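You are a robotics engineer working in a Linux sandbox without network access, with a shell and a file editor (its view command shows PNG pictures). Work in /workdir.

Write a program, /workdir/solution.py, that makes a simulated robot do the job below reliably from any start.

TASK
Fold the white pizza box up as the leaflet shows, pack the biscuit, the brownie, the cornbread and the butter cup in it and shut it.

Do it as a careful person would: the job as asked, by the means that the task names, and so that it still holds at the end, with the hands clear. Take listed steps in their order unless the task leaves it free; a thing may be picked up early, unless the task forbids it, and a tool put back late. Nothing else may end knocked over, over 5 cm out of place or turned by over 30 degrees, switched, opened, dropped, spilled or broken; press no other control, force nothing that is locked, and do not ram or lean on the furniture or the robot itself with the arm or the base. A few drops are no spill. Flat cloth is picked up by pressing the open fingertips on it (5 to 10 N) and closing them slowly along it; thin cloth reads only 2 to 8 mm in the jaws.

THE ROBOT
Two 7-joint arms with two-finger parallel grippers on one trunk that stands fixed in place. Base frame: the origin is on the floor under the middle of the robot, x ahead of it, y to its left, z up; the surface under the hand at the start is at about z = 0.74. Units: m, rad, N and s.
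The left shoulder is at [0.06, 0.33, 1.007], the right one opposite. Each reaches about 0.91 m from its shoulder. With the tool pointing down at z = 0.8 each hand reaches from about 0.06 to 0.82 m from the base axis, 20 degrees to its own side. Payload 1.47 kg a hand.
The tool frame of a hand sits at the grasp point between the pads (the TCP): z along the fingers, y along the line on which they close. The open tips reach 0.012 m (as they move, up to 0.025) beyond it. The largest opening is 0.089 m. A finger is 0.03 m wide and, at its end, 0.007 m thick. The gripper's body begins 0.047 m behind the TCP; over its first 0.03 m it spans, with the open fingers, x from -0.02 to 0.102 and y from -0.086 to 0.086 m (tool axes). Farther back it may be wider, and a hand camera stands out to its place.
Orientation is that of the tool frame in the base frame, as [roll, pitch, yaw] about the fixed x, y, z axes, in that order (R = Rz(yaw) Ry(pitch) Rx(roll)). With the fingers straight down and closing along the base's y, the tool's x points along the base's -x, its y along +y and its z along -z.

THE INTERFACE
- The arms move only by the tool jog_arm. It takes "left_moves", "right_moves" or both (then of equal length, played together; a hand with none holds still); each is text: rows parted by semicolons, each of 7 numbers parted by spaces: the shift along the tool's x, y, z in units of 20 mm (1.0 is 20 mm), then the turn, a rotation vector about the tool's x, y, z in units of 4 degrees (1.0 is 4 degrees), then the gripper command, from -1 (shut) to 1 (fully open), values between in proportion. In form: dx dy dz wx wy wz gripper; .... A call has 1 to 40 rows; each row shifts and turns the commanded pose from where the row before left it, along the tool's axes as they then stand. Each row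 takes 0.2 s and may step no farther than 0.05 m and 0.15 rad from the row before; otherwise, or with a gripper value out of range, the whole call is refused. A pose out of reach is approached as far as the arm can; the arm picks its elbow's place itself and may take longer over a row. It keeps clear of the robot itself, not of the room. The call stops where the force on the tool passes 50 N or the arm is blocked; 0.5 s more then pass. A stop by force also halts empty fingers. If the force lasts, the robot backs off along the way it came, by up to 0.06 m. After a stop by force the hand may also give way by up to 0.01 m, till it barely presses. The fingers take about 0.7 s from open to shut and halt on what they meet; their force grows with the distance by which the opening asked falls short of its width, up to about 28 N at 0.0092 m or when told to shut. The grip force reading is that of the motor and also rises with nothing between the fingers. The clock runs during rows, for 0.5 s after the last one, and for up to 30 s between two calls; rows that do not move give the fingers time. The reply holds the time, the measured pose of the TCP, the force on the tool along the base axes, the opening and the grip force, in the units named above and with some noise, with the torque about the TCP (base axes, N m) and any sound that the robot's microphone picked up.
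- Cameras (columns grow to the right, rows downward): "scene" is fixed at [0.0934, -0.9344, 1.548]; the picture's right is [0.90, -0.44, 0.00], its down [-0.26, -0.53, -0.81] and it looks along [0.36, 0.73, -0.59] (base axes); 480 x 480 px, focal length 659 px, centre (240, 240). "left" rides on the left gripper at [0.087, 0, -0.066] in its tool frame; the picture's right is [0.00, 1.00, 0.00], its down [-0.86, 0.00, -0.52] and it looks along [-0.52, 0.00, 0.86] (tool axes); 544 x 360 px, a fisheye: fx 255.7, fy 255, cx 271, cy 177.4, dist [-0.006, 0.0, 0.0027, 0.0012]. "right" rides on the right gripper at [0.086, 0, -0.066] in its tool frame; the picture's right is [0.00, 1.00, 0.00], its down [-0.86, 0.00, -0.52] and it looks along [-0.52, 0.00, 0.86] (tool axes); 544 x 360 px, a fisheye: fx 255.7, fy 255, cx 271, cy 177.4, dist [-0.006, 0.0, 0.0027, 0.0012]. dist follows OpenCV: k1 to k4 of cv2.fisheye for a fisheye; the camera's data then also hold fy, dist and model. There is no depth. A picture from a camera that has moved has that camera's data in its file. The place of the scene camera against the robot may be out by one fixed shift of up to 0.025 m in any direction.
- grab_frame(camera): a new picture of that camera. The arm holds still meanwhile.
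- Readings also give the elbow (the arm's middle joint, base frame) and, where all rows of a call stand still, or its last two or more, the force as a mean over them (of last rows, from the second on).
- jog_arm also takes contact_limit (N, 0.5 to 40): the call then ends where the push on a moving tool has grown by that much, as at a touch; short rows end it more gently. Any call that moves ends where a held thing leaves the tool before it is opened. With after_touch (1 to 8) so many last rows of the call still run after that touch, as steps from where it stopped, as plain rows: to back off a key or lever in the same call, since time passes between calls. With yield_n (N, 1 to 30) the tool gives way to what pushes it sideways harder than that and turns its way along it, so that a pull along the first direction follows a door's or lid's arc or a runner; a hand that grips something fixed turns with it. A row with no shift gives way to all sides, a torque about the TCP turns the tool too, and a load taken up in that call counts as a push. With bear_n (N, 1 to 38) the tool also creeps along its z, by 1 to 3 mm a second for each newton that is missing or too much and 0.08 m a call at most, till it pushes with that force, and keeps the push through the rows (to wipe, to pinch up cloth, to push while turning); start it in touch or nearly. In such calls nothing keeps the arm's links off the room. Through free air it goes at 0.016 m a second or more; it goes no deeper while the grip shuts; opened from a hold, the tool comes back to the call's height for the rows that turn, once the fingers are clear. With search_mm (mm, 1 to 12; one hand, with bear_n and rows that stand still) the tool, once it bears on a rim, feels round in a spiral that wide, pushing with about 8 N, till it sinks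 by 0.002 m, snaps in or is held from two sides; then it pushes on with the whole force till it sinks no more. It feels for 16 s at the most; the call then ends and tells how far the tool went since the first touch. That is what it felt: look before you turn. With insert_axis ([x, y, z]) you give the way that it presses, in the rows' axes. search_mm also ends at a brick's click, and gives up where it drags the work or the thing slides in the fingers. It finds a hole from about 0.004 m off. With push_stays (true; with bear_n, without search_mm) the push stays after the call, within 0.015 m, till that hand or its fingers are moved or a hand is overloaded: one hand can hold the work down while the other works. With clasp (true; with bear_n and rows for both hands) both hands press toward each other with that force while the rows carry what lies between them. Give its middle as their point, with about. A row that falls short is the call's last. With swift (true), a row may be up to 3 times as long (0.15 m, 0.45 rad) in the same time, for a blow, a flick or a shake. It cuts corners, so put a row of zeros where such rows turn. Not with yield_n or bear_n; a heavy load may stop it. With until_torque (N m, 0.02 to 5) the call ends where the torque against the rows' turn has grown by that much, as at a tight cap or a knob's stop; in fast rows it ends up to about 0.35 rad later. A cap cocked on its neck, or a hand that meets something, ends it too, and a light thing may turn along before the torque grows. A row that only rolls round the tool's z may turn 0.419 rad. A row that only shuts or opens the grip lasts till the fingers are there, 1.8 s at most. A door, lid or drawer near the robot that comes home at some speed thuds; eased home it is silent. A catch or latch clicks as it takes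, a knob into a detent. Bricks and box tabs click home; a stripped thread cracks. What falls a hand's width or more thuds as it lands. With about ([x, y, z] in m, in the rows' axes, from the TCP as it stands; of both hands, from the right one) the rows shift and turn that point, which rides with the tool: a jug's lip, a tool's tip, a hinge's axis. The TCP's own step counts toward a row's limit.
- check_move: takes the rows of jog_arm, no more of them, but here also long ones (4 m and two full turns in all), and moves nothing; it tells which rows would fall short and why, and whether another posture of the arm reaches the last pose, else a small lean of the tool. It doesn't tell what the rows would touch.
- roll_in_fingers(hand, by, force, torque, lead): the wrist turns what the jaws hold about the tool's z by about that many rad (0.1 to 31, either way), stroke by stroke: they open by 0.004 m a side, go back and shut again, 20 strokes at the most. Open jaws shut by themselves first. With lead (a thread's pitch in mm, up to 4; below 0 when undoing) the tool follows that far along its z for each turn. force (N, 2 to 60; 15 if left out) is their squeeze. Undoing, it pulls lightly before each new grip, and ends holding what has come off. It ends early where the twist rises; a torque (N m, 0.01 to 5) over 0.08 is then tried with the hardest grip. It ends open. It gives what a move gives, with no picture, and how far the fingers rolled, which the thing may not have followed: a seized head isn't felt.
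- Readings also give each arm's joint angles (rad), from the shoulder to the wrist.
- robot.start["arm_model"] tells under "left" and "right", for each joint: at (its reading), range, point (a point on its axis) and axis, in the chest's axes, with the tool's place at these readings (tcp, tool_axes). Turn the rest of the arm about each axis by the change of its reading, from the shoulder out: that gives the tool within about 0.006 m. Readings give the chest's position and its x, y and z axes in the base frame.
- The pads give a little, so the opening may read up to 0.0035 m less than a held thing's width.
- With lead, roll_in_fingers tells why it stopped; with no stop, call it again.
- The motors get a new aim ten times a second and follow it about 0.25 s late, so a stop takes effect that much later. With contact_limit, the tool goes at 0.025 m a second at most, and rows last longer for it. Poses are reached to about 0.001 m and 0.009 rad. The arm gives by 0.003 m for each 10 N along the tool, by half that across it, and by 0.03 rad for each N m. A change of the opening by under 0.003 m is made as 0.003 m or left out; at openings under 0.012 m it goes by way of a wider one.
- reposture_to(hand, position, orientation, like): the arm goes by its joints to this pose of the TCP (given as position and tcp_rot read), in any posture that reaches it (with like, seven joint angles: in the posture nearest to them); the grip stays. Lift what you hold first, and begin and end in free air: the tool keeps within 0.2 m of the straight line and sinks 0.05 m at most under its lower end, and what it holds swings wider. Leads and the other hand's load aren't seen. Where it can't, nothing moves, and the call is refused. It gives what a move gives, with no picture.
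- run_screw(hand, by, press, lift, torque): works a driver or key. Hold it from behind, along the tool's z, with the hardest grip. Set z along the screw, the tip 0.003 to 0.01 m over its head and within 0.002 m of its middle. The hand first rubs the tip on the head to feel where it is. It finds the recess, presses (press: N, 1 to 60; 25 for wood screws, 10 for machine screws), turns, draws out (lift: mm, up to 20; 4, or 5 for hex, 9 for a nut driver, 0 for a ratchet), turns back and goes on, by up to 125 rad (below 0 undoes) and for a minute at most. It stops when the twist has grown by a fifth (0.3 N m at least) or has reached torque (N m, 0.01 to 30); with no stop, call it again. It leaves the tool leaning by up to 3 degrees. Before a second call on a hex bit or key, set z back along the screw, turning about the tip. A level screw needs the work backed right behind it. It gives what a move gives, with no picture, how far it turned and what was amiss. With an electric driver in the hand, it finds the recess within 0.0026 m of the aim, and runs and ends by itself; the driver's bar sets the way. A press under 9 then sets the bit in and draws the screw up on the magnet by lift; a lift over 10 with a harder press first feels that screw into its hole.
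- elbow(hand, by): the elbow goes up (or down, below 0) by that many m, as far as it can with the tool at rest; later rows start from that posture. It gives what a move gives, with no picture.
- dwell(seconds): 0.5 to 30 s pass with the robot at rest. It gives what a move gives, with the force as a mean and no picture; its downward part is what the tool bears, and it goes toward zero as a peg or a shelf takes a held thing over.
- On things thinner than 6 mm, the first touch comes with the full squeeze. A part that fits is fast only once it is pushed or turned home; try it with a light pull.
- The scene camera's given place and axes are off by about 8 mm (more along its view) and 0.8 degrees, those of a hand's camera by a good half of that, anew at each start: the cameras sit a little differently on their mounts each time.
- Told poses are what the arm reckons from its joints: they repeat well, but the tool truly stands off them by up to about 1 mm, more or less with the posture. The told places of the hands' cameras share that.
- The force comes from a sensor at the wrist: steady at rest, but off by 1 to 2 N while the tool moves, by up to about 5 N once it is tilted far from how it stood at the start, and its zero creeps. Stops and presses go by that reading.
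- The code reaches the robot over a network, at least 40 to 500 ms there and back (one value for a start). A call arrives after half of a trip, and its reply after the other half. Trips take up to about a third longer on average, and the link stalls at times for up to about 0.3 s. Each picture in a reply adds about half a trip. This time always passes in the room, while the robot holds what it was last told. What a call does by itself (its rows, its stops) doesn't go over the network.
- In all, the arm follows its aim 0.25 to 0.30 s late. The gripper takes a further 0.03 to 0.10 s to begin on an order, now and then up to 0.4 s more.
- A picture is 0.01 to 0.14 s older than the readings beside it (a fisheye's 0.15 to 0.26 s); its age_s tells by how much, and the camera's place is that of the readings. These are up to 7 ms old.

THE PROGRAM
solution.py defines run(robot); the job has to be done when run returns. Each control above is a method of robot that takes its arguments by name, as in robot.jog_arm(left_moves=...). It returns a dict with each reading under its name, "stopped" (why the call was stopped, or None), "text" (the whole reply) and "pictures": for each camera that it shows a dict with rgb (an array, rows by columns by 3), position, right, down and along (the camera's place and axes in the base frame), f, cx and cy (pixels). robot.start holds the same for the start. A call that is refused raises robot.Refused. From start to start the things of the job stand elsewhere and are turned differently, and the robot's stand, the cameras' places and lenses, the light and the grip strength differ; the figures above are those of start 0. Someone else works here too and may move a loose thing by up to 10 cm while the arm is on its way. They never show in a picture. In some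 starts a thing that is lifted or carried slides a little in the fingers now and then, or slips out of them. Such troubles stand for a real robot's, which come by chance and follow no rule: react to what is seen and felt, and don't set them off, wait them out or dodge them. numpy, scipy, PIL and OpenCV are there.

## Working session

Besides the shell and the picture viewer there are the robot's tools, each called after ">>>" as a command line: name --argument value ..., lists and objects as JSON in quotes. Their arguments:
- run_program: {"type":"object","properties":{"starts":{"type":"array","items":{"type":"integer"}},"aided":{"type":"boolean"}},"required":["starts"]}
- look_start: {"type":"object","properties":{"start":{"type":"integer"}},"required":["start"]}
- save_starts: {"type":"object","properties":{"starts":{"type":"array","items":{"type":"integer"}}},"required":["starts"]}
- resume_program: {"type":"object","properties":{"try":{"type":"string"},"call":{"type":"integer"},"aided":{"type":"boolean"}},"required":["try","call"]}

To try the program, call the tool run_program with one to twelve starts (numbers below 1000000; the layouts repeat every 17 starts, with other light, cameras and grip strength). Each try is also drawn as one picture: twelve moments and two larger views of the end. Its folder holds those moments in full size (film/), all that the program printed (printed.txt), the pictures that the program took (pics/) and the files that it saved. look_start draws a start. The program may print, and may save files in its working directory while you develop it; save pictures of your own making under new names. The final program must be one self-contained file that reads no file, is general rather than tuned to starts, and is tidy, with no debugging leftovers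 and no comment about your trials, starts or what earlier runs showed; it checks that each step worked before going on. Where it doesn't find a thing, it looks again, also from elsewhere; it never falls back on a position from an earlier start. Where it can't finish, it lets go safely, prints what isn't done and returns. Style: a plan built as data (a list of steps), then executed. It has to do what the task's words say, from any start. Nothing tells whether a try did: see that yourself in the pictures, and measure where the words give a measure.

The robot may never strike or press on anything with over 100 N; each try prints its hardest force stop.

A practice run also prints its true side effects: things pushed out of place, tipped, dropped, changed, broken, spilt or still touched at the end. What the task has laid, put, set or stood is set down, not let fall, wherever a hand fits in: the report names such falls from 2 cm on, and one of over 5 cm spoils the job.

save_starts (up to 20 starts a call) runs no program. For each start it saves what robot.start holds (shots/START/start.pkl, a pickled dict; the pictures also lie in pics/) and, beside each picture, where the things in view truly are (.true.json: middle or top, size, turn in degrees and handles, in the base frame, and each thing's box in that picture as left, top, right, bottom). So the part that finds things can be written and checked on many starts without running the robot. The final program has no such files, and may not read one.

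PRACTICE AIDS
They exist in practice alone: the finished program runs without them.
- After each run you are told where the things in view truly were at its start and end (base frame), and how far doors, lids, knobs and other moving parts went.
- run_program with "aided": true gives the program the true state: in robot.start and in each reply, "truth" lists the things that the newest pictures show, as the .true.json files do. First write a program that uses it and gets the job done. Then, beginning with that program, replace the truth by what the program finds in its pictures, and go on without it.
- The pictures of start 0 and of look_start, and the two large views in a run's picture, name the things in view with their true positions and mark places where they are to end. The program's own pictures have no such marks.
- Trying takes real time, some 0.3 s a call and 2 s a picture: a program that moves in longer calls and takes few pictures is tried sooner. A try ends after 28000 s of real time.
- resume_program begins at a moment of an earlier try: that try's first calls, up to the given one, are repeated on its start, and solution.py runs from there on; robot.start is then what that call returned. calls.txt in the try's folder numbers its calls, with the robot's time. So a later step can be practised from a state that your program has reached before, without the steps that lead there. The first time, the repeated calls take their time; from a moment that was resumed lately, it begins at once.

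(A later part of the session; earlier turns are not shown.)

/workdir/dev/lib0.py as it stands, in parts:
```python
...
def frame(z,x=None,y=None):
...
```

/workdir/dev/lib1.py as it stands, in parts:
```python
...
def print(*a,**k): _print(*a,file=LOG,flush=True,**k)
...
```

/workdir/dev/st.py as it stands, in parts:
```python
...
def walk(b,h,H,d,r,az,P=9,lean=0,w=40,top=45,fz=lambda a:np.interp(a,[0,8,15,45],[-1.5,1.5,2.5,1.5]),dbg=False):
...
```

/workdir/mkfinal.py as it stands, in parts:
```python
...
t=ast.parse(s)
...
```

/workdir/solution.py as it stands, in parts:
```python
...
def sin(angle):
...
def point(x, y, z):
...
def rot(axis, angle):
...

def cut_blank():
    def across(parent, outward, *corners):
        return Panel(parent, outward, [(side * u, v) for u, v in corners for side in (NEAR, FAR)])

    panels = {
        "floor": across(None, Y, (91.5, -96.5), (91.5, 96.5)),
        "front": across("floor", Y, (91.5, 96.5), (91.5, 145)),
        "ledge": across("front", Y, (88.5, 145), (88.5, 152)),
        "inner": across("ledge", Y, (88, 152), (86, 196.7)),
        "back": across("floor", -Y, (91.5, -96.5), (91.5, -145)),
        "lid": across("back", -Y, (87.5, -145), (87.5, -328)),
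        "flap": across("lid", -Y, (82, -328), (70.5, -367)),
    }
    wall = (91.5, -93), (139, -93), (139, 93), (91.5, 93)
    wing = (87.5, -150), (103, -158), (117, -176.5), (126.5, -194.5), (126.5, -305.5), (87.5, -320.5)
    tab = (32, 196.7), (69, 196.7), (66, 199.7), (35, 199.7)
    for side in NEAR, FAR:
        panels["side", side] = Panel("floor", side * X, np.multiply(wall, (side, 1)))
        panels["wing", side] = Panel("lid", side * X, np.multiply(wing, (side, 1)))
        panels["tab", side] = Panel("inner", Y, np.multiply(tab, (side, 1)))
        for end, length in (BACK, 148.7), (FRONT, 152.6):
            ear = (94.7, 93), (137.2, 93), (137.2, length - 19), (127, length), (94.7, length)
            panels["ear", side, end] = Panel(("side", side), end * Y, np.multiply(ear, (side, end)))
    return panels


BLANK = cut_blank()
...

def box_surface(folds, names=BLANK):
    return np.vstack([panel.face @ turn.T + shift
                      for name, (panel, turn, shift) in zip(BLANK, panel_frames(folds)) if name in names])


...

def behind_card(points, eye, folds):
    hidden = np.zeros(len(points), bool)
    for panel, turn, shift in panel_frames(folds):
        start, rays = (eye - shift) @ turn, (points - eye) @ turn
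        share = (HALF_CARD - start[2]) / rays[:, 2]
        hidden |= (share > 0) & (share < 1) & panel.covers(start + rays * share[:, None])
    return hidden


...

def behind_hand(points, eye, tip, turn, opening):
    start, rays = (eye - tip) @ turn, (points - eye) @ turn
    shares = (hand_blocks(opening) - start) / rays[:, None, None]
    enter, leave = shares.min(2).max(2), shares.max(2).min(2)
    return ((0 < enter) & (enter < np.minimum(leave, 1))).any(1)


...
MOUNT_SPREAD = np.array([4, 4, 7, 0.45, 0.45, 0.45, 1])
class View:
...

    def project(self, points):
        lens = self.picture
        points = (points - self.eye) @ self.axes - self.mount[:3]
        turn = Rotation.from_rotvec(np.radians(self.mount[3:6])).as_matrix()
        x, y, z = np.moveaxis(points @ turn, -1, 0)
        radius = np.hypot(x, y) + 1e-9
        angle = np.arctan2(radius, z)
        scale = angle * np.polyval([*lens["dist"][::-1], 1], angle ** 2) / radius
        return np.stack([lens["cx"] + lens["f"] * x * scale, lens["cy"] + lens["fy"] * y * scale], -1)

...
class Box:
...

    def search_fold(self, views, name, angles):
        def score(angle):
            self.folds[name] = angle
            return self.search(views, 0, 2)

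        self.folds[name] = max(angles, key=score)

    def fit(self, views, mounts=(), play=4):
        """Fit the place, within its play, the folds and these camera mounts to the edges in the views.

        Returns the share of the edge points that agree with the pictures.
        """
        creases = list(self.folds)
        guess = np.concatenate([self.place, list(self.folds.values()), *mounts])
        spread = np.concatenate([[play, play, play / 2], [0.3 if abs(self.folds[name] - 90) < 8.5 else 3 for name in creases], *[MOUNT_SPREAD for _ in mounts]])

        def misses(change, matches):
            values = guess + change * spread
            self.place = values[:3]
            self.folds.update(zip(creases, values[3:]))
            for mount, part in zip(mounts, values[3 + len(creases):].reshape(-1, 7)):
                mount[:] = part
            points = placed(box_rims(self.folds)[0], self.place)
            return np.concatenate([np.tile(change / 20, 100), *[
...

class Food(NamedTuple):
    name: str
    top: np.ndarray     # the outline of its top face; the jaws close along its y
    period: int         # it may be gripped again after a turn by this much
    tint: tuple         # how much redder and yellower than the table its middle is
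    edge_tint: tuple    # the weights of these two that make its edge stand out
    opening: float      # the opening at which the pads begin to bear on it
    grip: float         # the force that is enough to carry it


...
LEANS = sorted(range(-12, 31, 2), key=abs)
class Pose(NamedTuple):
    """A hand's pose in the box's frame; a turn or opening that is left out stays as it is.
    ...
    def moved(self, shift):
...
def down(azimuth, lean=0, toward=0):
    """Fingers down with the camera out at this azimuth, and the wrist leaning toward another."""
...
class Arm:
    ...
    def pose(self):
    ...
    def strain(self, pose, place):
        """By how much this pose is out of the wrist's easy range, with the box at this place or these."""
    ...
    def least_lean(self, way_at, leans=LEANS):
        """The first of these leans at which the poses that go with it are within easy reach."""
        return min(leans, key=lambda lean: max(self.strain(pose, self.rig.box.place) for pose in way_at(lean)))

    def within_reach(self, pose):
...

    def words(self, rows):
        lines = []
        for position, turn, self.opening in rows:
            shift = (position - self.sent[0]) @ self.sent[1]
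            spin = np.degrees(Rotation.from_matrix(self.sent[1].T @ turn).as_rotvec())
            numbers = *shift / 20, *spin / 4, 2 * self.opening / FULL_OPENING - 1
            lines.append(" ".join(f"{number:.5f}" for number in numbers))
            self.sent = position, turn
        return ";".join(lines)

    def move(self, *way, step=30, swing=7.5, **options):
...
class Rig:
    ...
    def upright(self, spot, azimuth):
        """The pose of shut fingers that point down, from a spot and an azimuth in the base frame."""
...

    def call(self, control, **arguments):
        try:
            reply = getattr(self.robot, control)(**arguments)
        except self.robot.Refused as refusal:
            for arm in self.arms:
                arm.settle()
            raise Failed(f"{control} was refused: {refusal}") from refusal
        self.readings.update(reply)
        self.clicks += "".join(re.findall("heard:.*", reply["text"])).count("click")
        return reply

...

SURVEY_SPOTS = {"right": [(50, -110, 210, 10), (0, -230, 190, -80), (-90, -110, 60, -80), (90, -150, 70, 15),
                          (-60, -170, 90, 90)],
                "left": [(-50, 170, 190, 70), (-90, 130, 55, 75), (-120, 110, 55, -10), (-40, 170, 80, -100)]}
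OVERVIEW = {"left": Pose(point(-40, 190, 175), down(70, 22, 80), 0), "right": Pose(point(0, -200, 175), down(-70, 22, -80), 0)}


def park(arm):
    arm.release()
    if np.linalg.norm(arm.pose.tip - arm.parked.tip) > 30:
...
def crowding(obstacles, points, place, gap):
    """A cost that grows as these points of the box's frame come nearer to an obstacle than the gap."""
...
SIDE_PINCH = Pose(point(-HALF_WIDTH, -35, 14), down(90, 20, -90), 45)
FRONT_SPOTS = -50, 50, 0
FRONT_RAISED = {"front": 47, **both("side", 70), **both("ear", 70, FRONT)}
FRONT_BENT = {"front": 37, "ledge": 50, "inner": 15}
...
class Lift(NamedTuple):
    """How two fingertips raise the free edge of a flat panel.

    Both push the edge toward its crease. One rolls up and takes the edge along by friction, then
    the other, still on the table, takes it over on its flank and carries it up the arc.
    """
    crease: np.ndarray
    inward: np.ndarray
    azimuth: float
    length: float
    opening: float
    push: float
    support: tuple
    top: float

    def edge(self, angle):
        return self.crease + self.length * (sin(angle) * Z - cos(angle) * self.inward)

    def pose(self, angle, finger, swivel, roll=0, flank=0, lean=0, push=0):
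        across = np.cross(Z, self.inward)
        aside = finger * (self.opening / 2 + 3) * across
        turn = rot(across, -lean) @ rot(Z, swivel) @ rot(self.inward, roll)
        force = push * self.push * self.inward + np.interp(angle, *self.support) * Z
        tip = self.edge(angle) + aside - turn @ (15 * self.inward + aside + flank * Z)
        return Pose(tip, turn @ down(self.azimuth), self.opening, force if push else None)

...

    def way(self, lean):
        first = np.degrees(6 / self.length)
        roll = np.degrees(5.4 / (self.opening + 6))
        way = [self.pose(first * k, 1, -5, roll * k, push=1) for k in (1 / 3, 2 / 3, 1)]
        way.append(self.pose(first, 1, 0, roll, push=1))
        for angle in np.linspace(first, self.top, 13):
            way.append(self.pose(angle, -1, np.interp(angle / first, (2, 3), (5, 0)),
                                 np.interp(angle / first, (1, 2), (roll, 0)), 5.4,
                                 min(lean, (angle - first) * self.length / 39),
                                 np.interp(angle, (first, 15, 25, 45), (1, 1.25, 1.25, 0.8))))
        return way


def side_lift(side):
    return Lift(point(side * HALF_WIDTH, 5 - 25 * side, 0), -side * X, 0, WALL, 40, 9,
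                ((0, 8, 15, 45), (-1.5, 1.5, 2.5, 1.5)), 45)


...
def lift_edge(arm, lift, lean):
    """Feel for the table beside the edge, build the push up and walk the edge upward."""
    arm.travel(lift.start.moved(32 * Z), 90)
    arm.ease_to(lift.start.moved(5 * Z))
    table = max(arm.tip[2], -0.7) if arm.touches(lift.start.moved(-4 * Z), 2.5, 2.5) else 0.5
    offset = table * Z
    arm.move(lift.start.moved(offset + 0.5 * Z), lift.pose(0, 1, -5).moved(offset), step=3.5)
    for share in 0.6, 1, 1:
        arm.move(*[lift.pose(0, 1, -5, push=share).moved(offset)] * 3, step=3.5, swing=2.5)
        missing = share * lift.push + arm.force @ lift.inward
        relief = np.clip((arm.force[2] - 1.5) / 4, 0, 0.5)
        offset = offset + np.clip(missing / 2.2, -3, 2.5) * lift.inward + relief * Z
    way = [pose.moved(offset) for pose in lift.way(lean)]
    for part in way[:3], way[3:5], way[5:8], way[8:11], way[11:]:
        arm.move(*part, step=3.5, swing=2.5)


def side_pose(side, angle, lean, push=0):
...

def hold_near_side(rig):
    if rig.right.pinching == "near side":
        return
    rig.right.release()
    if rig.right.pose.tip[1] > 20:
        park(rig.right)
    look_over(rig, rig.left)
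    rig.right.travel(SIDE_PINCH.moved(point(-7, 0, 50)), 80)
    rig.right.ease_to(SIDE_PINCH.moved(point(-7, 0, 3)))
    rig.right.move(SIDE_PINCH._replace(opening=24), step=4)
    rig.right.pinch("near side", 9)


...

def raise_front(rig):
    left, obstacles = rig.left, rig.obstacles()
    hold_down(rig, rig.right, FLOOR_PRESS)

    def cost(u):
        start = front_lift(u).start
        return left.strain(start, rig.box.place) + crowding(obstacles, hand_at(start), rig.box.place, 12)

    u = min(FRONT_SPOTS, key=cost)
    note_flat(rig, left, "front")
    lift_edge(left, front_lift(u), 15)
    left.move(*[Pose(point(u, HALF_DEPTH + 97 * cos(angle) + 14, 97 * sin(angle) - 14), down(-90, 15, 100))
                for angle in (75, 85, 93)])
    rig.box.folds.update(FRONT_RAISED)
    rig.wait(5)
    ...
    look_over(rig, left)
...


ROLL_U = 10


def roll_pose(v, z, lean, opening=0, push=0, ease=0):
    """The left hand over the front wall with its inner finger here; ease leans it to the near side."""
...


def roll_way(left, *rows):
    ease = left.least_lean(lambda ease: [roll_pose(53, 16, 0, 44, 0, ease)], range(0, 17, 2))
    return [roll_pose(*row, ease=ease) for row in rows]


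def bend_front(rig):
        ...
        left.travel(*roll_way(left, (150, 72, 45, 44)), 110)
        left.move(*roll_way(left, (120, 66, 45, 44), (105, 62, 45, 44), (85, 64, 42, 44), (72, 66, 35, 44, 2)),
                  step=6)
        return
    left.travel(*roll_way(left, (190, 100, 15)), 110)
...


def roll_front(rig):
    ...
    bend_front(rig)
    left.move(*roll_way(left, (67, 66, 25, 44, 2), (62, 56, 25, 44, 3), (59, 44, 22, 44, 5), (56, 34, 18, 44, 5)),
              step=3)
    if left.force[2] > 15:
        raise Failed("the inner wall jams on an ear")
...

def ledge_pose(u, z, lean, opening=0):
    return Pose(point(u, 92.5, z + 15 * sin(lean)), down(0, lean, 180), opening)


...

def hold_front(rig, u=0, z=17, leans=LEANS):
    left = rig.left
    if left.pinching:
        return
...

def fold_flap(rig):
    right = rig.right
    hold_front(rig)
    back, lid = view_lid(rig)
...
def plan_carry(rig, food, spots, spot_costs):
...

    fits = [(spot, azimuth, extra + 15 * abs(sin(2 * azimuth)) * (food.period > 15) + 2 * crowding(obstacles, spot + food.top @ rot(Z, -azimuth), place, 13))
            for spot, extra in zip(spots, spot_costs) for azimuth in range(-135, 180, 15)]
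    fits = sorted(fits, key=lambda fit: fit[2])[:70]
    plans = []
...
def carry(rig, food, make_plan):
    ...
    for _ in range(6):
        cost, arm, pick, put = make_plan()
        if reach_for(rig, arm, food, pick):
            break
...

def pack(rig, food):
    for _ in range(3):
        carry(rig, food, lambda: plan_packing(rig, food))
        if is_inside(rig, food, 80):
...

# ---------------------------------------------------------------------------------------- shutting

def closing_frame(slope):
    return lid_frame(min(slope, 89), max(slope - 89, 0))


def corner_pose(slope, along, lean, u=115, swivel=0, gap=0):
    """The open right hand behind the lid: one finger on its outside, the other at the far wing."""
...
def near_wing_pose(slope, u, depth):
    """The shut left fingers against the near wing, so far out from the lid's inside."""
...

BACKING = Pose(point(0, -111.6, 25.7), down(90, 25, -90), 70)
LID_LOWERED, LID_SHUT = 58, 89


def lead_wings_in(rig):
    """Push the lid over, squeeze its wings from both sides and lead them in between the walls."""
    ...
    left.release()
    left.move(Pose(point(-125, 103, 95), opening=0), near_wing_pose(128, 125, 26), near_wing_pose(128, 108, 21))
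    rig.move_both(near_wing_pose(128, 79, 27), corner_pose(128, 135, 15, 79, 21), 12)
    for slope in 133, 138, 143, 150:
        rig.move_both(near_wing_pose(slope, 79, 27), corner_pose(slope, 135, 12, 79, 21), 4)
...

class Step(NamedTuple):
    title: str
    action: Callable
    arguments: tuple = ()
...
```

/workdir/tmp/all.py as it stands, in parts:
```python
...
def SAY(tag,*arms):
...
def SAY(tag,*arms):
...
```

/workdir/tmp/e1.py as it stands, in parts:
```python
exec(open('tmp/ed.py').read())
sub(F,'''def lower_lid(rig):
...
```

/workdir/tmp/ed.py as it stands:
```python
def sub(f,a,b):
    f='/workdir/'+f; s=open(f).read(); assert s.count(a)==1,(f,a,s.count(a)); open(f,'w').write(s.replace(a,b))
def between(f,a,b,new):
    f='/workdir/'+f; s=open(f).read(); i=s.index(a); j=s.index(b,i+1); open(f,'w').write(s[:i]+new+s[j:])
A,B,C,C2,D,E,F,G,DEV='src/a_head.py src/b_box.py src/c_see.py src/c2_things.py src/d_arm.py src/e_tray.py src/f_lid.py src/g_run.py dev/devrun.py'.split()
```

```bash
cd /workdir && cat > tmp/e2.py <<'EOF'
exec(open('tmp/ed.py').read())
sub(B,'def cut_blank():\n','def cut_blank():\n    """The panels of the flat blank by name, each after its parent."""\n')
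sub(B,'def behind_card(points, eye, folds):\n','def behind_card(points, eye, folds):\n    """Which of these points the box hides from the eye."""\n')
sub(B,'def behind_hand(points, eye, tip, turn, opening):\n','def behind_hand(points, eye, tip, turn, opening):\n    """Which of these points a hand hides from the eye."""\n')
sub(B,'def box_surface(folds, names=BLANK):\n','def box_surface(folds, names=BLANK):\n    """Points all over these panels."""\n')
sub(C,'    def project(self, points):\n','    def project(self, points):\n        """The pixels at which the fisheye shows these points of the base frame."""\n')
sub(C,'    def search_fold(self, views, name, angles):\n','    def search_fold(self, views, name, angles):\n        """Give this crease the one of these angles at which the edges show best."""\n')
sub(C,'''        spread = np.concatenate([[play, play, play / 2], [0.3 if abs(self.folds[name] - 90) < 8.5 else 3 for name in creases], *[MOUNT_SPREAD for _ in mounts]])
''','''        fold_play = [0.3 if abs(angle - 90) < 8.5 else 3 for angle in self.folds.values()]
        spread = np.concatenate([[play, play, play / 2], fold_play, *[MOUNT_SPREAD for _ in mounts]])
''')
sub(C2,'class Food(NamedTuple):\n','class Food(NamedTuple):\n    """How a food looks and how it is gripped."""\n')
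sub(D,'''        return min(leans, key=lambda lean: max(self.strain(pose, self.rig.box.place) for pose in way_at(lean)))
''','''        place = self.rig.box.place
        return min(leans, key=lambda lean: max(self.strain(pose, place) for pose in way_at(lean)))
''')
sub(D,'    def words(self, rows):\n','    def words(self, rows):\n        """These rows as jog_arm takes them; they then count as sent."""\n')
sub(D,'    def call(self, control, **arguments):\n','    def call(self, control, **arguments):\n        """Use one of the robot\'s controls, keep its readings and count the clicks that it heard."""\n')
sub(E,'''SURVEY_SPOTS = {"right": [(50, -110, 210, 10), (0, -230, 190, -80), (-90, -110, 60, -80), (90, -150, 70, 15),
                          (-60, -170, 90, 90)],
                "left": [(-50, 170, 190, 70), (-90, 130, 55, 75), (-120, 110, 55, -10), (-40, 170, 80, -100)]}
OVERVIEW = {"left": Pose(point(-40, 190, 175), down(70, 22, 80), 0), "right": Pose(point(0, -200, 175), down(-70, 22, -80), 0)}


def park(arm):
''','''SURVEY_SPOTS = {    # x, y, z from the blank's middle, and the camera's azimuth
    "right": [(50, -110, 210, 10), (0, -230, 190, -80), (-90, -110, 60, -80), (90, -150, 70, 15),
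              (-60, -170, 90, 90)],
    "left": [(-50, 170, 190, 70), (-90, 130, 55, 75), (-120, 110, 55, -10), (-40, 170, 80, -100)],
}
OVERVIEW = {"left": Pose(point(-40, 190, 175), down(70, 22, 80), 0),
            "right": Pose(point(0, -200, 175), down(-70, 22, -80), 0)}


def park(arm):
    """Take this hand out of the other one's way."""
''')
sub(E,'def hold_near_side(rig):\n','def hold_near_side(rig):\n    """Hold the box by its near wall with the right hand."""\n')
sub(E,'def raise_front(rig):\n','def raise_front(rig):\n    """The right hand holds the floor down; the left raises the front wall by its free edge."""\n')
sub(E,'''        left.move(*roll_way(left, (120, 66, 45, 44), (105, 62, 45, 44), (85, 64, 42, 44), (72, 66, 35, 44, 2)),
                  step=6)
''','''        left.move(*roll_way(left, (120, 66, 45, 44), (105, 62, 45, 44), (85, 64, 42, 44),
                            (72, 66, 35, 44, 2)), step=6)
''')
sub(E,'''    left.move(*roll_way(left, (67, 66, 25, 44, 2), (62, 56, 25, 44, 3), (59, 44, 22, 44, 5), (56, 34, 18, 44, 5)),
              step=3)
''','''    left.move(*roll_way(left, (67, 66, 25, 44, 2), (62, 56, 25, 44, 3), (59, 44, 22, 44, 5),
                        (56, 34, 18, 44, 5)), step=3)
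''')
sub(E,'''    way = [pose.moved(offset) for pose in lift.way(lean)]
    for part in way[:3], way[3:5], way[5:8], way[8:11], way[11:]:
        arm.move(*part, step=3.5, swing=2.5)
        SAY("walk", arm)
''','''    way = [pose.moved(offset) for pose in lift.way(lean)]
    for stage in way[:3], way[3:5], way[5:8], way[8:]:
        arm.move(*stage, step=3.5, swing=2.5)
        SAY("walk", arm)
''')
sub(E,'''    """Feel for the table beside the edge, build the push up and walk the edge upward."""''',
'''    """Feel for the table beside the edge, build the push up and walk the edge upward in stages."""''')
sub(E,'    def pose(self, angle, finger, swivel, roll=0, flank=0, lean=0, push=0):\n','    def pose(self, angle, finger, swivel, roll=0, flank=0, lean=0, push=0):\n        """One finger on the edge at this angle, with the hand swivelled and rolled round that finger."""\n')
sub(E,'    def way(self, lean):\n        first = np.degrees(6 / self.length)','    def way(self, lean):\n        """The poses from the table up to the top angle."""\n        first = np.degrees(6 / self.length)')
between(E,'        first = np.degrees(6 / self.length)','def side_lift','''        handover = np.degrees(6 / self.length)
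        roll = np.degrees(5.4 / (self.opening + 6))
        way = [self.pose(handover * k, 1, -5, roll * k, push=1) for k in (1 / 3, 2 / 3, 1)]
        way.append(self.pose(handover, 1, 0, roll, push=1))
        for angle in np.linspace(handover, self.top, 13):
            way.append(self.pose(angle, -1, np.interp(angle / handover, (2, 3), (5, 0)),
                                 np.interp(angle / handover, (1, 2), (roll, 0)), 5.4,
                                 min(lean, (angle - handover) * self.length / 39),
                                 np.interp(angle, (handover, 15, 25, 45), (1, 1.25, 1.25, 0.8))))
        return way


''')
between(E,'    crease: np.ndarray\n','    def edge(self','''    crease: np.ndarray      # the point of the crease that lies opposite the fingers
    inward: np.ndarray      # the way from the edge to the crease
    azimuth: float          # of the hand's camera
    length: float           # from the crease to the edge
    opening: float
    push: float
    support: tuple          # some angles of the panel, and the upward push at each
    top: float              # the angle at which the lift ends

''')
sub(E,'def roll_way(left, *rows):\n','def roll_way(left, *rows):\n    """The roll poses for these rows, eased as far as the arm\'s reach needs it."""\n')
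sub(E,'def ledge_pose(u, z, lean, opening=0):\n','def ledge_pose(u, z, lean, opening=0):\n    """The fingers on or astride the rolled front wall."""\n')
sub(E,'''ROLL_U = 10


def roll_pose''','def roll_pose')
sub(E,'FRONT_SPOTS = -50, 50, 0\n','FRONT_SPOTS, ROLL_SPOT = (-50, 50, 0), 10\n')
s=open(E).read().replace('ROLL_U','ROLL_SPOT'); open(E,'w').write(s)
sub(F,'def hold_front(rig, u=0, z=17, leans=LEANS):\n','def hold_front(rig, u=0, z=17, leans=LEANS):\n    """Hold the box by its front wall with the left hand."""\n')
sub(F,'def fold_flap(rig):\n','def fold_flap(rig):\n    """Take the flap between the jaws and bend it well past square."""\n')
sub(F,'def pack(rig, food):\n','def pack(rig, food):\n    """Carry the food, in stages if need be, till it is seen inside the tray."""\n')
sub(F,'''    fits = [(spot, azimuth, extra + 15 * abs(sin(2 * azimuth)) * (food.period > 15) + 2 * crowding(obstacles, spot + food.top @ rot(Z, -azimuth), place, 13))
            for spot, extra in zip(spots, spot_costs) for azimuth in range(-135, 180, 15)]
''','''    def misfit(spot, azimuth):
        askew = abs(sin(2 * azimuth)) * (food.period > 15)
        return 15 * askew + 2 * crowding(obstacles, spot + food.top @ rot(Z, -azimuth), place, 13)

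    fits = [(spot, azimuth, extra + misfit(spot, azimuth))
            for spot, extra in zip(spots, spot_costs) for azimuth in range(-135, 180, 15)]
''')
sub(F,'''        cost, arm, pick, put = make_plan()
        SAY(f"carry {arm.name} cost {cost:.0f}''','''        _, arm, pick, put = make_plan()
        SAY(f"carry {arm.name} cost {_:.0f}''')
sub(F,'''    left.move(Pose(point(-125, 103, 95), opening=0), near_wing_pose(128, 125, 26), near_wing_pose(128, 108, 21))
''','''    left.move(Pose(point(-125, 103, 95), opening=0), near_wing_pose(128, 125, 26),
              near_wing_pose(128, 108, 21))
''')
sub(F,'def closing_frame(slope):\n','def closing_frame(slope):\n    """The lid\'s frame at this angle to the table; the back wall goes along till it is upright."""\n')
sub(F,'''BACKING = Pose(point(0, -111.6, 25.7), down(90, 25, -90), 70)
LID_LOWERED, LID_SHUT = 58, 89


''','')
sub(F,'''---- shutting

''','''---- shutting

BACKING = Pose(point(0, -111.6, 25.7), down(90, 25, -90), 70)
LID_LOWERED, LID_SHUT = 58, 89


''')
sub(G,'class Step(NamedTuple):\n','class Step(NamedTuple):\n    """One step of the job; its action checks its own effect and raises Failed if that is missing."""\n')
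EOF
python3 tmp/e2.py && python3 mkfinal.py -d && python3 - <<'EOF'
import ast,re
s=open('/workdir/solution.py').read(); t=ast.parse(s)
# unused names
defs=[n.name for n in ast.walk(t) if isinstance(n,(ast.FunctionDef,ast.ClassDef))]
for n in t.body:
    if isinstance(n,ast.Assign):
        defs+=[x.id for tg in n.targets for x in ast.walk(tg) if isinstance(x,ast.Name)]
print([d for d in set(defs) if len(re.findall(r'\b%s\b'%d,s))<2])
for f in ast.walk(t):
    if isinstance(f,ast.FunctionDef):
        st={x.id for x in ast.walk(f) if isinstance(x,ast.Name) and isinstance(x.ctx,ast.Store)}|{a.arg for a in f.args.args}
        ld={x.id for x in ast.walk(f) if isinstance(x,ast.Name) and isinstance(x.ctx,ast.Load)}
        if st-ld-{'_','self'}: print(f.name,st-ld)
EOF
sh mk.sh; python3 dev/fake2.py "[0,4,8]" 2>&1 | tail; python3 mkfinal.py; python3 -c "import solution; print(len(solution.PLAN))"
```

```text
['take_wing', 'run', '__init__', '__init__', 'misses', '__init__', 'look', '__init__', 'cost', 'misses']
1754 lines []
[]
0 | l0/0 l5/0 l27/10 l15/0
4 | l0/0 r9/10 l28/20 l204/45
8 | l0/0 r46/0 l16/0 r16/0
time 792
survey:970  q7 170(#0)
fold_side:1116  wrist 637(#4)
fold_wing:1419  q7 143(#8)
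pack:1580  wrist 637(#4)
lower_lid:1667  ikerr 2(#8)
1754 lines []
24
```

>>> run_program --starts '[100,101,102,103,104,105,106,107,108,109,110,111]'

```text
start 100: the program ran to its end; ended at 894 s after 354 calls; force stops 0; side effects: none; picture: runs/062_start100/film.png
truly, at the start (base frame, m): white pizza box middle [0.617, -0.198, 0.741], turned -173.0 degrees; biscuit middle [0.469, 0.028, 0.752], turned 31.0 degrees; white pizza box inside top [0.617, -0.2, 0.743], turned -173.0 degrees; brownie middle [0.583, 0.158, 0.751], turned 46.0 degrees; cornbread middle [0.615, 0.06, 0.752], turned -80.0 degrees; butter cup middle [0.699, 0.097, 0.75], turned 126.0 degrees; white pizza box right side middle [0.502, -0.212, 0.741], turned to 0.0 degrees (shut 90.0, open 0.0); white pizza box right front ear middle [0.487, -0.091, 0.741], turned to -0.0 degrees (shut 90.0, open 0.0); white pizza box right back ear middle [0.518, -0.332, 0.741], turned to 0.0 degrees (shut 90.0, open 0.0); white pizza box inner wall middle [0.595, -0.024, 0.741], turned to 0.0 degrees (shut 90.0, open 0.0); white pizza box wall top middle [0.599, -0.051, 0.741], turned to -0.0 degrees (shut 90.0, open 0.0); white pizza box front wall middle [0.602, -0.078, 0.741], turned to -0.0 degrees (shut 90.0, open 0.0); white pizza box back wall middle [0.632, -0.318, 0.741], turned to -0.0 degrees (shut 90.0, open 0.0); white pizza box right lid wing middle [0.542, -0.449, 0.741], turned to 0.0 degrees (shut 90.0, open 0.0); sausage slice middle [0.616, 0.445, 0.745], turned 60.0 degrees; white pizza box lid middle [0.647, -0.432, 0.741], turned to 0.0 degrees (shut 90.0, open 0.0)
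truly, at the end (base frame, m): white pizza box inside top [0.584, -0.157, 0.743], turned 173.0 degrees; white pizza box back wall middle [0.573, -0.253, 0.766], turned to 87.5 degrees (shut 90.0, open 0.0); white pizza box right lid wing middle [0.497, -0.149, 0.77], turned to 87.7 degrees (shut 90.0, open 0.0); white pizza box lid middle [0.584, -0.163, 0.789], turned to 92.9 degrees (shut 90.0, open 0.0); white pizza box right side middle [0.493, -0.145, 0.766], turned to 89.4 degrees (shut 90.0, open 0.0); thyme bunch middle [0.487, -0.671, 0.763], turned -142.0 degrees; small jalapeno middle [0.559, -0.668, 0.764], turned -127.0 degrees; small peeled onion middle [0.629, -0.651, 0.77], turned -90.0 degrees; white pizza box left lid wing middle [0.671, -0.17, 0.77], turned to 87.7 degrees (shut 90.0, open 0.0); white pizza box left side middle [0.676, -0.166, 0.766], turned to 89.3 degrees (shut 90.0, open 0.0); pick block middle [0.753, 0.485, 0.754], turned 0.0 degrees; small checkered board middle [0.553, -0.717, 0.747], turned -90.0 degrees; white pizza box wall top middle [0.595, -0.063, 0.79], turned to 81.9 degrees (shut 90.0, open 0.0)
truly, parts that move: white pizza box right side turns from 90 (shut) to 0 (open) degrees: 0 at the start, 0 to 136.5 on the way, 89.4 at the end; white pizza box right front ear turns from 90 (shut) to 0 (open) degrees: -0 at the start, -4.1 to 116.7 on the way, 89.6 at the end; white pizza box right back ear turns from 90 (shut) to 0 (open) degrees: 0 at the start, -4.1 to 160.2 on the way, 89.4 at the end; white pizza box inner wall turns from 90 (shut) to 0 (open) degrees: 0 at the start, 0 to 109.2 on the way, 97.2 at the end; white pizza box wall top turns from 90 (shut) to 0 (open) degrees: -0 at the start, -0 to 97.5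 on the way, 81.9 at the end; white pizza box front wall turns from 90 (shut) to 0 (open) degrees: -0 at the start, -0 to 90.6 on the way, 89.5 at the end; white pizza box back wall turns from 90 (shut) to 0 (open) degrees: -0 at the start, -0.2 to 90.5 on the way, 87.5 at the end; white pizza box right lid wing turns from 90 (shut) to 0 (open) degrees: 0 at the start, 0 to 101 on the way, 87.7 at the end
The box is folded, packed and shut.

start 101: the program ran to its end; ended at 833 s after 363 calls; force stops 0; side effects: none; picture: runs/062_start101/film.png
truly, at the start (base frame, m): white pizza box middle [0.595, -0.142, 0.741], turned 161.0 degrees; biscuit middle [0.451, 0.064, 0.752], turned -117.0 degrees; white pizza box inside top [0.594, -0.143, 0.743], turned 161.0 degrees; brownie middle [0.671, 0.101, 0.751], turned 62.0 degrees; cornbread middle [0.582, 0.133, 0.752], turned 124.0 degrees; butter cup middle [0.779, 0.148, 0.75], turned 54.0 degrees; white pizza box right front ear middle [0.525, 0.012, 0.741], turned to -0.0 degrees (shut 90.0, open 0.0); white pizza box right back ear middle [0.447, -0.218, 0.741], turned to 0.0 degrees (shut 90.0, open 0.0); white pizza box right side middle [0.485, -0.104, 0.741], turned to 0.0 degrees (shut 90.0, open 0.0); white pizza box back wall middle [0.556, -0.256, 0.741], turned to -0.0 degrees (shut 90.0, open 0.0); white pizza box right lid wing middle [0.417, -0.334, 0.741], turned to 0.0 degrees (shut 90.0, open 0.0); white pizza box inner wall middle [0.651, 0.024, 0.741], turned to 0.0 degrees (shut 90.0, open 0.0); white pizza box wall top middle [0.642, -0.001, 0.741], turned to -0.0 degrees (shut 90.0, open 0.0); white pizza box front wall middle [0.634, -0.027, 0.741], turned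 to -0.0 degrees (shut 90.0, open 0.0); white pizza box lid middle [0.519, -0.365, 0.741], turned to 0.0 degrees (shut 90.0, open 0.0); white pizza box left back ear middle [0.665, -0.293, 0.741], turned to 0.0 degrees (shut 90.0, open 0.0)
truly, at the end (base frame, m): white pizza box inside top [0.572, -0.168, 0.743], turned 170.0 degrees; white pizza box back wall middle [0.556, -0.262, 0.766], turned to 87.4 degrees (shut 90.0, open 0.0); thyme bunch middle [0.487, -0.621, 0.763], turned -142.0 degrees; sausage slice middle [0.616, 0.495, 0.745], turned 60.0 degrees; white pizza box lid middle [0.571, -0.173, 0.788], turned to 93.5 degrees (shut 90.0, open 0.0); white pizza box right lid wing middle [0.485, -0.155, 0.769], turned to 87.7 degrees (shut 90.0, open 0.0); small jalapeno middle [0.559, -0.618, 0.764], turned -127.0 degrees; white pizza box right side middle [0.482, -0.15, 0.766], turned to 89.5 degrees (shut 90.0, open 0.0); sausage slice middle [0.616, 0.575, 0.745], turned 10.0 degrees; small peeled onion middle [0.629, -0.601, 0.77], turned -90.0 degrees; small checkered board middle [0.553, -0.667, 0.747], turned -90.0 degrees; white pizza box left lid wing middle [0.658, -0.185, 0.769], turned to 87.7 degrees (shut 90.0, open 0.0); scallion bunch middle [0.487, -0.715, 0.764], turned -128.0 degrees; white pizza box left side middle [0.663, -0.182, 0.766], turned to 89.4 degrees (shut 90.0, open 0.0); small peeled onion middle [0.623, -0.667, 0.77], turned -50.0 degrees; small jalapeno middle [0.554, -0.716, 0.764], turned 37.0 degrees
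truly, parts that move: white pizza box right front ear turns from 90 (shut) to 0 (open) degrees: -0 at the start, -2.3 to 114 on the way, 89.6 at the end; white pizza box right back ear turns from 90 (shut) to 0 (open) degrees: 0 at the start, -2.3 to 160.1 on the way, 89.4 at the end; white pizza box right side turns from 90 (shut) to 0 (open) degrees: 0 at the start, 0 to 135.5 on the way, 89.5 at the end; white pizza box back wall turns from 90 (shut) to 0 (open) degrees: -0 at the start, -0.1 to 90.5 on the way, 87.4 at the end; white pizza box right lid wing turns from 90 (shut) to 0 (open) degrees: 0 at the start, 0 to 100.5 on the way, 87.7 at the end; white pizza box inner wall turns from 90 (shut) to 0 (open) degrees: 0 at the start, 0 to 108.1 on the way, 97.1 at the end; white pizza box wall top turns from 90 (shut) to 0 (open) degrees: -0 at the start, -0 to 98 on the way, 82 at the end; white pizza box front wall turns from 90 (shut) to 0 (open) degrees: -0 at the start, -0 to 90.7 on the way, 89.5 at the end
The box is folded, packed and shut.

start 102: the program ran to its end; ended at 780 s after 352 calls; force stops 0; side effects: none; picture: runs/062_start102/film.png
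truly, at the start (base frame, m): white pizza box middle [0.528, -0.017, 0.741], turned 177.0 degrees; biscuit middle [0.417, 0.245, 0.752], turned -11.0 degrees; white pizza box inside top [0.528, -0.019, 0.743], turned 177.0 degrees; brownie middle [0.585, 0.233, 0.751], turned 6.0 degrees; cornbread middle [0.771, 0.185, 0.752], turned 85.0 degrees; butter cup middle [0.681, 0.189, 0.75], turned 15.0 degrees; white pizza box right side middle [0.413, -0.012, 0.741], turned to 0.0 degrees (shut 90.0, open 0.0); white pizza box right back ear middle [0.407, -0.132, 0.741], turned to 0.0 degrees (shut 90.0, open 0.0); white pizza box back wall middle [0.522, -0.138, 0.741], turned to -0.0 degrees (shut 90.0, open 0.0); white pizza box right front ear middle [0.419, 0.11, 0.741], turned to -0.0 degrees (shut 90.0, open 0.0); white pizza box front wall middle [0.534, 0.103, 0.741], turned to -0.0 degrees (shut 90.0, open 0.0); white pizza box left side middle [0.644, -0.023, 0.741], turned to 0.0 degrees (shut 90.0, open 0.0); white pizza box right lid wing middle [0.411, -0.252, 0.741], turned to 0.0 degrees (shut 90.0, open 0.0); white pizza box left back ear middle [0.638, -0.143, 0.741], turned to 0.0 degrees (shut 90.0, open 0.0); white pizza box lid middle [0.517, -0.253, 0.741], turned to 0.0 degrees (shut 90.0, open 0.0); white pizza box wall top middle [0.535, 0.131, 0.741], turned to -0.0 degrees (shut 90.0, open 0.0)
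truly, at the end (base frame, m): white pizza box inside top [0.552, -0.005, 0.743], turned -177.0 degrees; thyme bunch middle [0.437, -0.521, 0.763], turned -142.0 degrees; small jalapeno middle [0.509, -0.518, 0.764], turned -127.0 degrees; small peeled onion middle [0.579, -0.501, 0.77], turned -90.0 degrees; small checkered board middle [0.503, -0.567, 0.747], turned -90.0 degrees; small peeled onion middle [0.573, -0.567, 0.77], turned -50.0 degrees; scallion bunch middle [0.437, -0.615, 0.764], turned -128.0 degrees; small jalapeno middle [0.504, -0.616, 0.764], turned 37.0 degrees; small peeled onion middle [0.579, -0.633, 0.77], turned -10.0 degrees; white pizza box wall top middle [0.547, 0.09, 0.79], turned to 81.3 degrees (shut 90.0, open 0.0); white pizza box back wall middle [0.558, -0.101, 0.766], turned to 87.6 degrees (shut 90.0, open 0.0); white pizza box front wall middle [0.547, 0.093, 0.766], turned to 89.5 degrees (shut 90.0, open 0.0); white pizza box inner wall middle [0.547, 0.086, 0.767], turned to 97.7 degrees (shut 90.0, open 0.0); white pizza box lid flap middle [0.547, 0.082, 0.767], turned to 86.5 degrees (shut 90.0, open 0.0); prep pot lid middle [0.693, -0.6, 0.756], turned -90.0 degrees
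truly, parts that move: white pizza box right side turns from 90 (shut) to 0 (open) degrees: 0 at the start, 0 to 137.1 on the way, 89.6 at the end; white pizza box right back ear turns from 90 (shut) to 0 (open) degrees: 0 at the start, -5.4 to 159 on the way, 89.4 at the end; white pizza box back wall turns from 90 (shut) to 0 (open) degrees: -0 at the start, -0 to 90.5 on the way, 87.6 at the end; white pizza box right front ear turns from 90 (shut) to 0 (open) degrees: -0 at the start, -5.4 to 113.5 on the way, 89.6 at the end; white pizza box front wall turns from 90 (shut) to 0 (open) degrees: -0 at the start, -0 to 90.6 on the way, 89.5 at the end; white pizza box left side turns from 90 (shut) to 0 (open) degrees: 0 at the start, 0 to 135.2 on the way, 89.3 at the end; white pizza box right lid wing turns from 90 (shut) to 0 (open) degrees: 0 at the start, 0 to 99.3 on the way, 87.7 at the end; white pizza box left back ear turns from 90 (shut) to 0 (open) degrees: 0 at the start, -1.7 to 156.2 on the way, 89.8 at the end
The box is folded, packed and shut.

start 103: the program ran to its end; ended at 868 s after 339 calls; force stops 0; side effects: none; picture: runs/062_start103/film.png
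truly, at the start (base frame, m): white pizza box middle [0.519, -0.238, 0.741], turned -167.0 degrees; biscuit middle [0.406, 0.048, 0.752], turned 104.0 degrees; white pizza box inside top [0.519, -0.24, 0.743], turned -167.0 degrees; brownie middle [0.486, 0.056, 0.751], turned -100.0 degrees; cornbread middle [0.65, 0.106, 0.752], turned 122.0 degrees; butter cup middle [0.727, -0.006, 0.75], turned -13.0 degrees; white pizza box right side middle [0.406, -0.263, 0.741], turned to 0.0 degrees (shut 90.0, open 0.0); white pizza box right back ear middle [0.432, -0.381, 0.741], turned to 0.0 degrees (shut 90.0, open 0.0); white pizza box back wall middle [0.545, -0.356, 0.741], turned to -0.0 degrees (shut 90.0, open 0.0); white pizza box right front ear middle [0.379, -0.144, 0.741], turned to -0.0 degrees (shut 90.0, open 0.0); white pizza box front wall middle [0.492, -0.12, 0.741], turned to -0.0 degrees (shut 90.0, open 0.0); white pizza box right lid wing middle [0.467, -0.495, 0.741], turned to 0.0 degrees (shut 90.0, open 0.0); sausage slice middle [0.566, 0.475, 0.745], turned 10.0 degrees; white pizza box wall top middle [0.486, -0.094, 0.741], turned to -0.0 degrees (shut 90.0, open 0.0); white pizza box lid middle [0.57, -0.469, 0.741], turned to 0.0 degrees (shut 90.0, open 0.0); white pizza box left side middle [0.631, -0.213, 0.741], turned to 0.0 degrees (shut 90.0, open 0.0)
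truly, at the end (base frame, m): white pizza box inside top [0.493, -0.207, 0.743], turned 179.0 degrees; white pizza box back wall middle [0.492, -0.303, 0.766], turned to 87.4 degrees (shut 90.0, open 0.0); white pizza box lid middle [0.493, -0.213, 0.789], turned to 93.0 degrees (shut 90.0, open 0.0); white pizza box right lid wing middle [0.406, -0.209, 0.77], turned to 87.8 degrees (shut 90.0, open 0.0); white pizza box right side middle [0.402, -0.205, 0.766], turned to 89.7 degrees (shut 90.0, open 0.0); white pizza box left lid wing middle [0.581, -0.211, 0.77], turned to 87.7 degrees (shut 90.0, open 0.0); white pizza box left side middle [0.585, -0.207, 0.766], turned to 89.3 degrees (shut 90.0, open 0.0); white pizza box wall top middle [0.494, -0.112, 0.79], turned to 81.2 degrees (shut 90.0, open 0.0); white pizza box lid flap middle [0.494, -0.12, 0.769], turned to 86.7 degrees (shut 90.0, open 0.0); white pizza box inner wall middle [0.494, -0.116, 0.767], turned to 97.8 degrees (shut 90.0, open 0.0); white pizza box front wall middle [0.494, -0.109, 0.766], turned to 89.5 degrees (shut 90.0, open 0.0); thyme bunch middle [0.437, -0.721, 0.763], turned -142.0 degrees; small jalapeno middle [0.509, -0.718, 0.764], turned -127.0 degrees; small peeled onion middle [0.579, -0.701, 0.77], turned -90.0 degrees
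truly, parts that move: white pizza box right side turns from 90 (shut) to 0 (open) degrees: 0 at the start, 0 to 136.4 on the way, 89.7 at the end; white pizza box right back ear turns from 90 (shut) to 0 (open) degrees: 0 at the start, -3.9 to 158.8 on the way, 89.4 at the end; white pizza box back wall turns from 90 (shut) to 0 (open) degrees: -0 at the start, -0.1 to 90.5 on the way, 87.4 at the end; white pizza box right front ear turns from 90 (shut) to 0 (open) degrees: -0 at the start, -3.9 to 113.5 on the way, 89.6 at the end; white pizza box front wall turns from 90 (shut) to 0 (open) degrees: -0 at the start, -0 to 90.6 on the way, 89.5 at the end; white pizza box right lid wing turns from 90 (shut) to 0 (open) degrees: 0 at the start, -0.7 to 99.2 on the way, 87.8 at the end; white pizza box wall top turns from 90 (shut) to 0 (open) degrees: -0 at the start, -0 to 97.7 on the way, 81.2 at the end; white pizza box lid turns from 90 (shut) to 0 (open) degrees: 0 at the start, -1.3 to 93 on the way, 93 at the end
The box is folded, packed and shut.

start 104: the program ran to its end; ended at 932 s after 377 calls; force stops 0; side effects: none; picture: runs/062_start104/film.png
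truly, at the start (base frame, m): white pizza box middle [0.638, -0.263, 0.741], turned 158.0 degrees; biscuit middle [0.587, 0.02, 0.752], turned -105.0 degrees; white pizza box inside top [0.638, -0.264, 0.743], turned 158.0 degrees; brownie middle [0.509, -0.076, 0.751], turned 92.0 degrees; cornbread middle [0.69, 0.026, 0.752], turned -103.0 degrees; butter cup middle [0.823, 0.029, 0.75], turned -9.0 degrees; white pizza box right side middle [0.531, -0.22, 0.741], turned to 0.0 degrees (shut 90.0, open 0.0); white pizza box right back ear middle [0.487, -0.332, 0.741], turned to 0.0 degrees (shut 90.0, open 0.0); white pizza box right front ear middle [0.576, -0.107, 0.741], turned to -0.0 degrees (shut 90.0, open 0.0); white pizza box right lid wing middle [0.452, -0.447, 0.741], turned to 0.0 degrees (shut 90.0, open 0.0); white pizza box back wall middle [0.594, -0.375, 0.741], turned to -0.0 degrees (shut 90.0, open 0.0); white pizza box front wall middle [0.683, -0.151, 0.741], turned to -0.0 degrees (shut 90.0, open 0.0); white pizza box wall top middle [0.693, -0.125, 0.741], turned to -0.0 degrees (shut 90.0, open 0.0); white pizza box lid middle [0.551, -0.483, 0.741], turned to 0.0 degrees (shut 90.0, open 0.0); white pizza box inner wall middle [0.703, -0.1, 0.741], turned to 0.0 degrees (shut 90.0, open 0.0)
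truly, at the end (base frame, m): white pizza box inside top [0.561, -0.188, 0.743], turned 172.0 degrees; white pizza box back wall middle [0.549, -0.283, 0.766], turned to 87.4 degrees (shut 90.0, open 0.0); white pizza box lid middle [0.561, -0.193, 0.789], turned to 93.1 degrees (shut 90.0, open 0.0); white pizza box right lid wing middle [0.474, -0.179, 0.77], turned to 87.8 degrees (shut 90.0, open 0.0); white pizza box right side middle [0.471, -0.174, 0.766], turned to 89.8 degrees (shut 90.0, open 0.0); sausage slice middle [0.666, 0.395, 0.745], turned 60.0 degrees; sausage slice middle [0.666, 0.475, 0.745], turned 10.0 degrees; white pizza box left lid wing middle [0.648, -0.202, 0.77], turned to 87.7 degrees (shut 90.0, open 0.0); white pizza box left side middle [0.653, -0.199, 0.766], turned to 89.3 degrees (shut 90.0, open 0.0); white pizza box wall top middle [0.574, -0.094, 0.79], turned to 81.7 degrees (shut 90.0, open 0.0); white pizza box lid flap middle [0.573, -0.102, 0.768], turned to 86.6 degrees (shut 90.0, open 0.0); white pizza box inner wall middle [0.574, -0.097, 0.767], turned to 97.4 degrees (shut 90.0, open 0.0); white pizza box front wall middle [0.574, -0.09, 0.766], turned to 89.5 degrees (shut 90.0, open 0.0); thyme bunch middle [0.537, -0.721, 0.763], turned -142.0 degrees
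truly, parts that move: white pizza box right side turns from 90 (shut) to 0 (open) degrees: 0 at the start, 0 to 135.5 on the way, 89.8 at the end; white pizza box right back ear turns from 90 (shut) to 0 (open) degrees: 0 at the start, -2.2 to 159.2 on the way, 89.4 at the end; white pizza box right front ear turns from 90 (shut) to 0 (open) degrees: -0 at the start, -2.3 to 113 on the way, 89.6 at the end; white pizza box right lid wing turns from 90 (shut) to 0 (open) degrees: 0 at the start, 0 to 100.7 on the way, 87.8 at the end; white pizza box back wall turns from 90 (shut) to 0 (open) degrees: -0 at the start, -0.2 to 90.5 on the way, 87.4 at the end; white pizza box front wall turns from 90 (shut) to 0 (open) degrees: -0 at the start, -0 to 90.7 on the way, 89.5 at the end; white pizza box wall top turns from 90 (shut) to 0 (open) degrees: -0 at the start, -0 to 97.5 on the way, 81.7 at the end; white pizza box lid turns from 90 (shut) to 0 (open) degrees: 0 at the start, -1.3 to 93.1 on the way, 93.1 at the end
The box is folded, packed and shut.

start 105: the program ran to its end; ended at 958 s after 380 calls; force stops 0; side effects: none; picture: runs/062_start105/film.png
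truly, at the start (base frame, m): white pizza box middle [0.481, 0.019, 0.741], turned -173.0 degrees; biscuit middle [0.331, 0.182, 0.752], turned -37.0 degrees; white pizza box inside top [0.481, 0.018, 0.743], turned -173.0 degrees; brownie middle [0.483, 0.279, 0.751], turned 165.0 degrees; cornbread middle [0.682, 0.19, 0.752], turned 49.0 degrees; butter cup middle [0.404, 0.271, 0.75], turned -17.0 degrees; white pizza box left side middle [0.595, 0.034, 0.741], turned to 0.0 degrees (shut 90.0, open 0.0); white pizza box back wall middle [0.496, -0.1, 0.741], turned to -0.0 degrees (shut 90.0, open 0.0); white pizza box left back ear middle [0.611, -0.085, 0.741], turned to 0.0 degrees (shut 90.0, open 0.0); white pizza box front wall middle [0.465, 0.139, 0.741], turned to -0.0 degrees (shut 90.0, open 0.0); white pizza box right side middle [0.366, 0.004, 0.741], turned to 0.0 degrees (shut 90.0, open 0.0); white pizza box left front ear middle [0.579, 0.156, 0.741], turned to -0.0 degrees (shut 90.0, open 0.0); white pizza box right back ear middle [0.382, -0.115, 0.741], turned to 0.0 degrees (shut 90.0, open 0.0); white pizza box wall top middle [0.462, 0.166, 0.741], turned to -0.0 degrees (shut 90.0, open 0.0); white pizza box lid middle [0.511, -0.215, 0.741], turned to 0.0 degrees (shut 90.0, open 0.0); leaflet middle [0.814, -0.088, 0.873], turned -101.0 degrees
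truly, at the end (base frame, m): white pizza box inside top [0.485, 0.022, 0.743], turned -169.0 degrees; small jalapeno middle [0.459, -0.518, 0.764], turned -127.0 degrees; thyme bunch middle [0.387, -0.521, 0.763], turned -142.0 degrees; small peeled onion middle [0.529, -0.501, 0.77], turned -90.0 degrees; small peeled onion middle [0.523, -0.567, 0.77], turned -50.0 degrees; small checkered board middle [0.453, -0.567, 0.747], turned -90.0 degrees; small jalapeno middle [0.454, -0.616, 0.764], turned 37.0 degrees; scallion bunch middle [0.387, -0.615, 0.764], turned -128.0 degrees; small peeled onion middle [0.529, -0.633, 0.77], turned -10.0 degrees; white pizza box wall top middle [0.466, 0.116, 0.79], turned to 82.6 degrees (shut 90.0, open 0.0); white pizza box front wall middle [0.466, 0.119, 0.766], turned to 89.4 degrees (shut 90.0, open 0.0); white pizza box inner wall middle [0.467, 0.112, 0.767], turned to 96.5 degrees (shut 90.0, open 0.0); white pizza box lid flap middle [0.468, 0.108, 0.768], turned to 87.3 degrees (shut 90.0, open 0.0); prep pot lid middle [0.643, -0.6, 0.756], turned -90.0 degrees; white pizza box back wall middle [0.504, -0.072, 0.766], turned to 88.1 degrees (shut 90.0, open 0.0)
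truly, parts that move: white pizza box left side turns from 90 (shut) to 0 (open) degrees: 0 at the start, 0 to 135.2 on the way, 89.3 at the end; white pizza box back wall turns from 90 (shut) to 0 (open) degrees: -0 at the start, -0 to 90.5 on the way, 88.1 at the end; white pizza box left back ear turns from 90 (shut) to 0 (open) degrees: 0 at the start, -1.8 to 157.9 on the way, 89.8 at the end; white pizza box front wall turns from 90 (shut) to 0 (open) degrees: -0 at the start, -0 to 90.7 on the way, 89.4 at the end; white pizza box right side turns from 90 (shut) to 0 (open) degrees: 0 at the start, 0 to 137 on the way, 89.6 at the end; white pizza box left front ear turns from 90 (shut) to 0 (open) degrees: -0 at the start, -1.8 to 112.2 on the way, 89.6 at the end; white pizza box right back ear turns from 90 (shut) to 0 (open) degrees: 0 at the start, -5.1 to 158.2 on the way, 89.5 at the end; white pizza box wall top turns from 90 (shut) to 0 (open) degrees: -0 at the start, -0 to 97.6 on the way, 82.6 at the end
Could not fold the far wing in: the right hand met something on its way.
The box is folded, packed and shut.

start 106: the program ran to its end; ended at 855 s after 356 calls; force stops 0; side effects: none; picture: runs/062_start106/film.png
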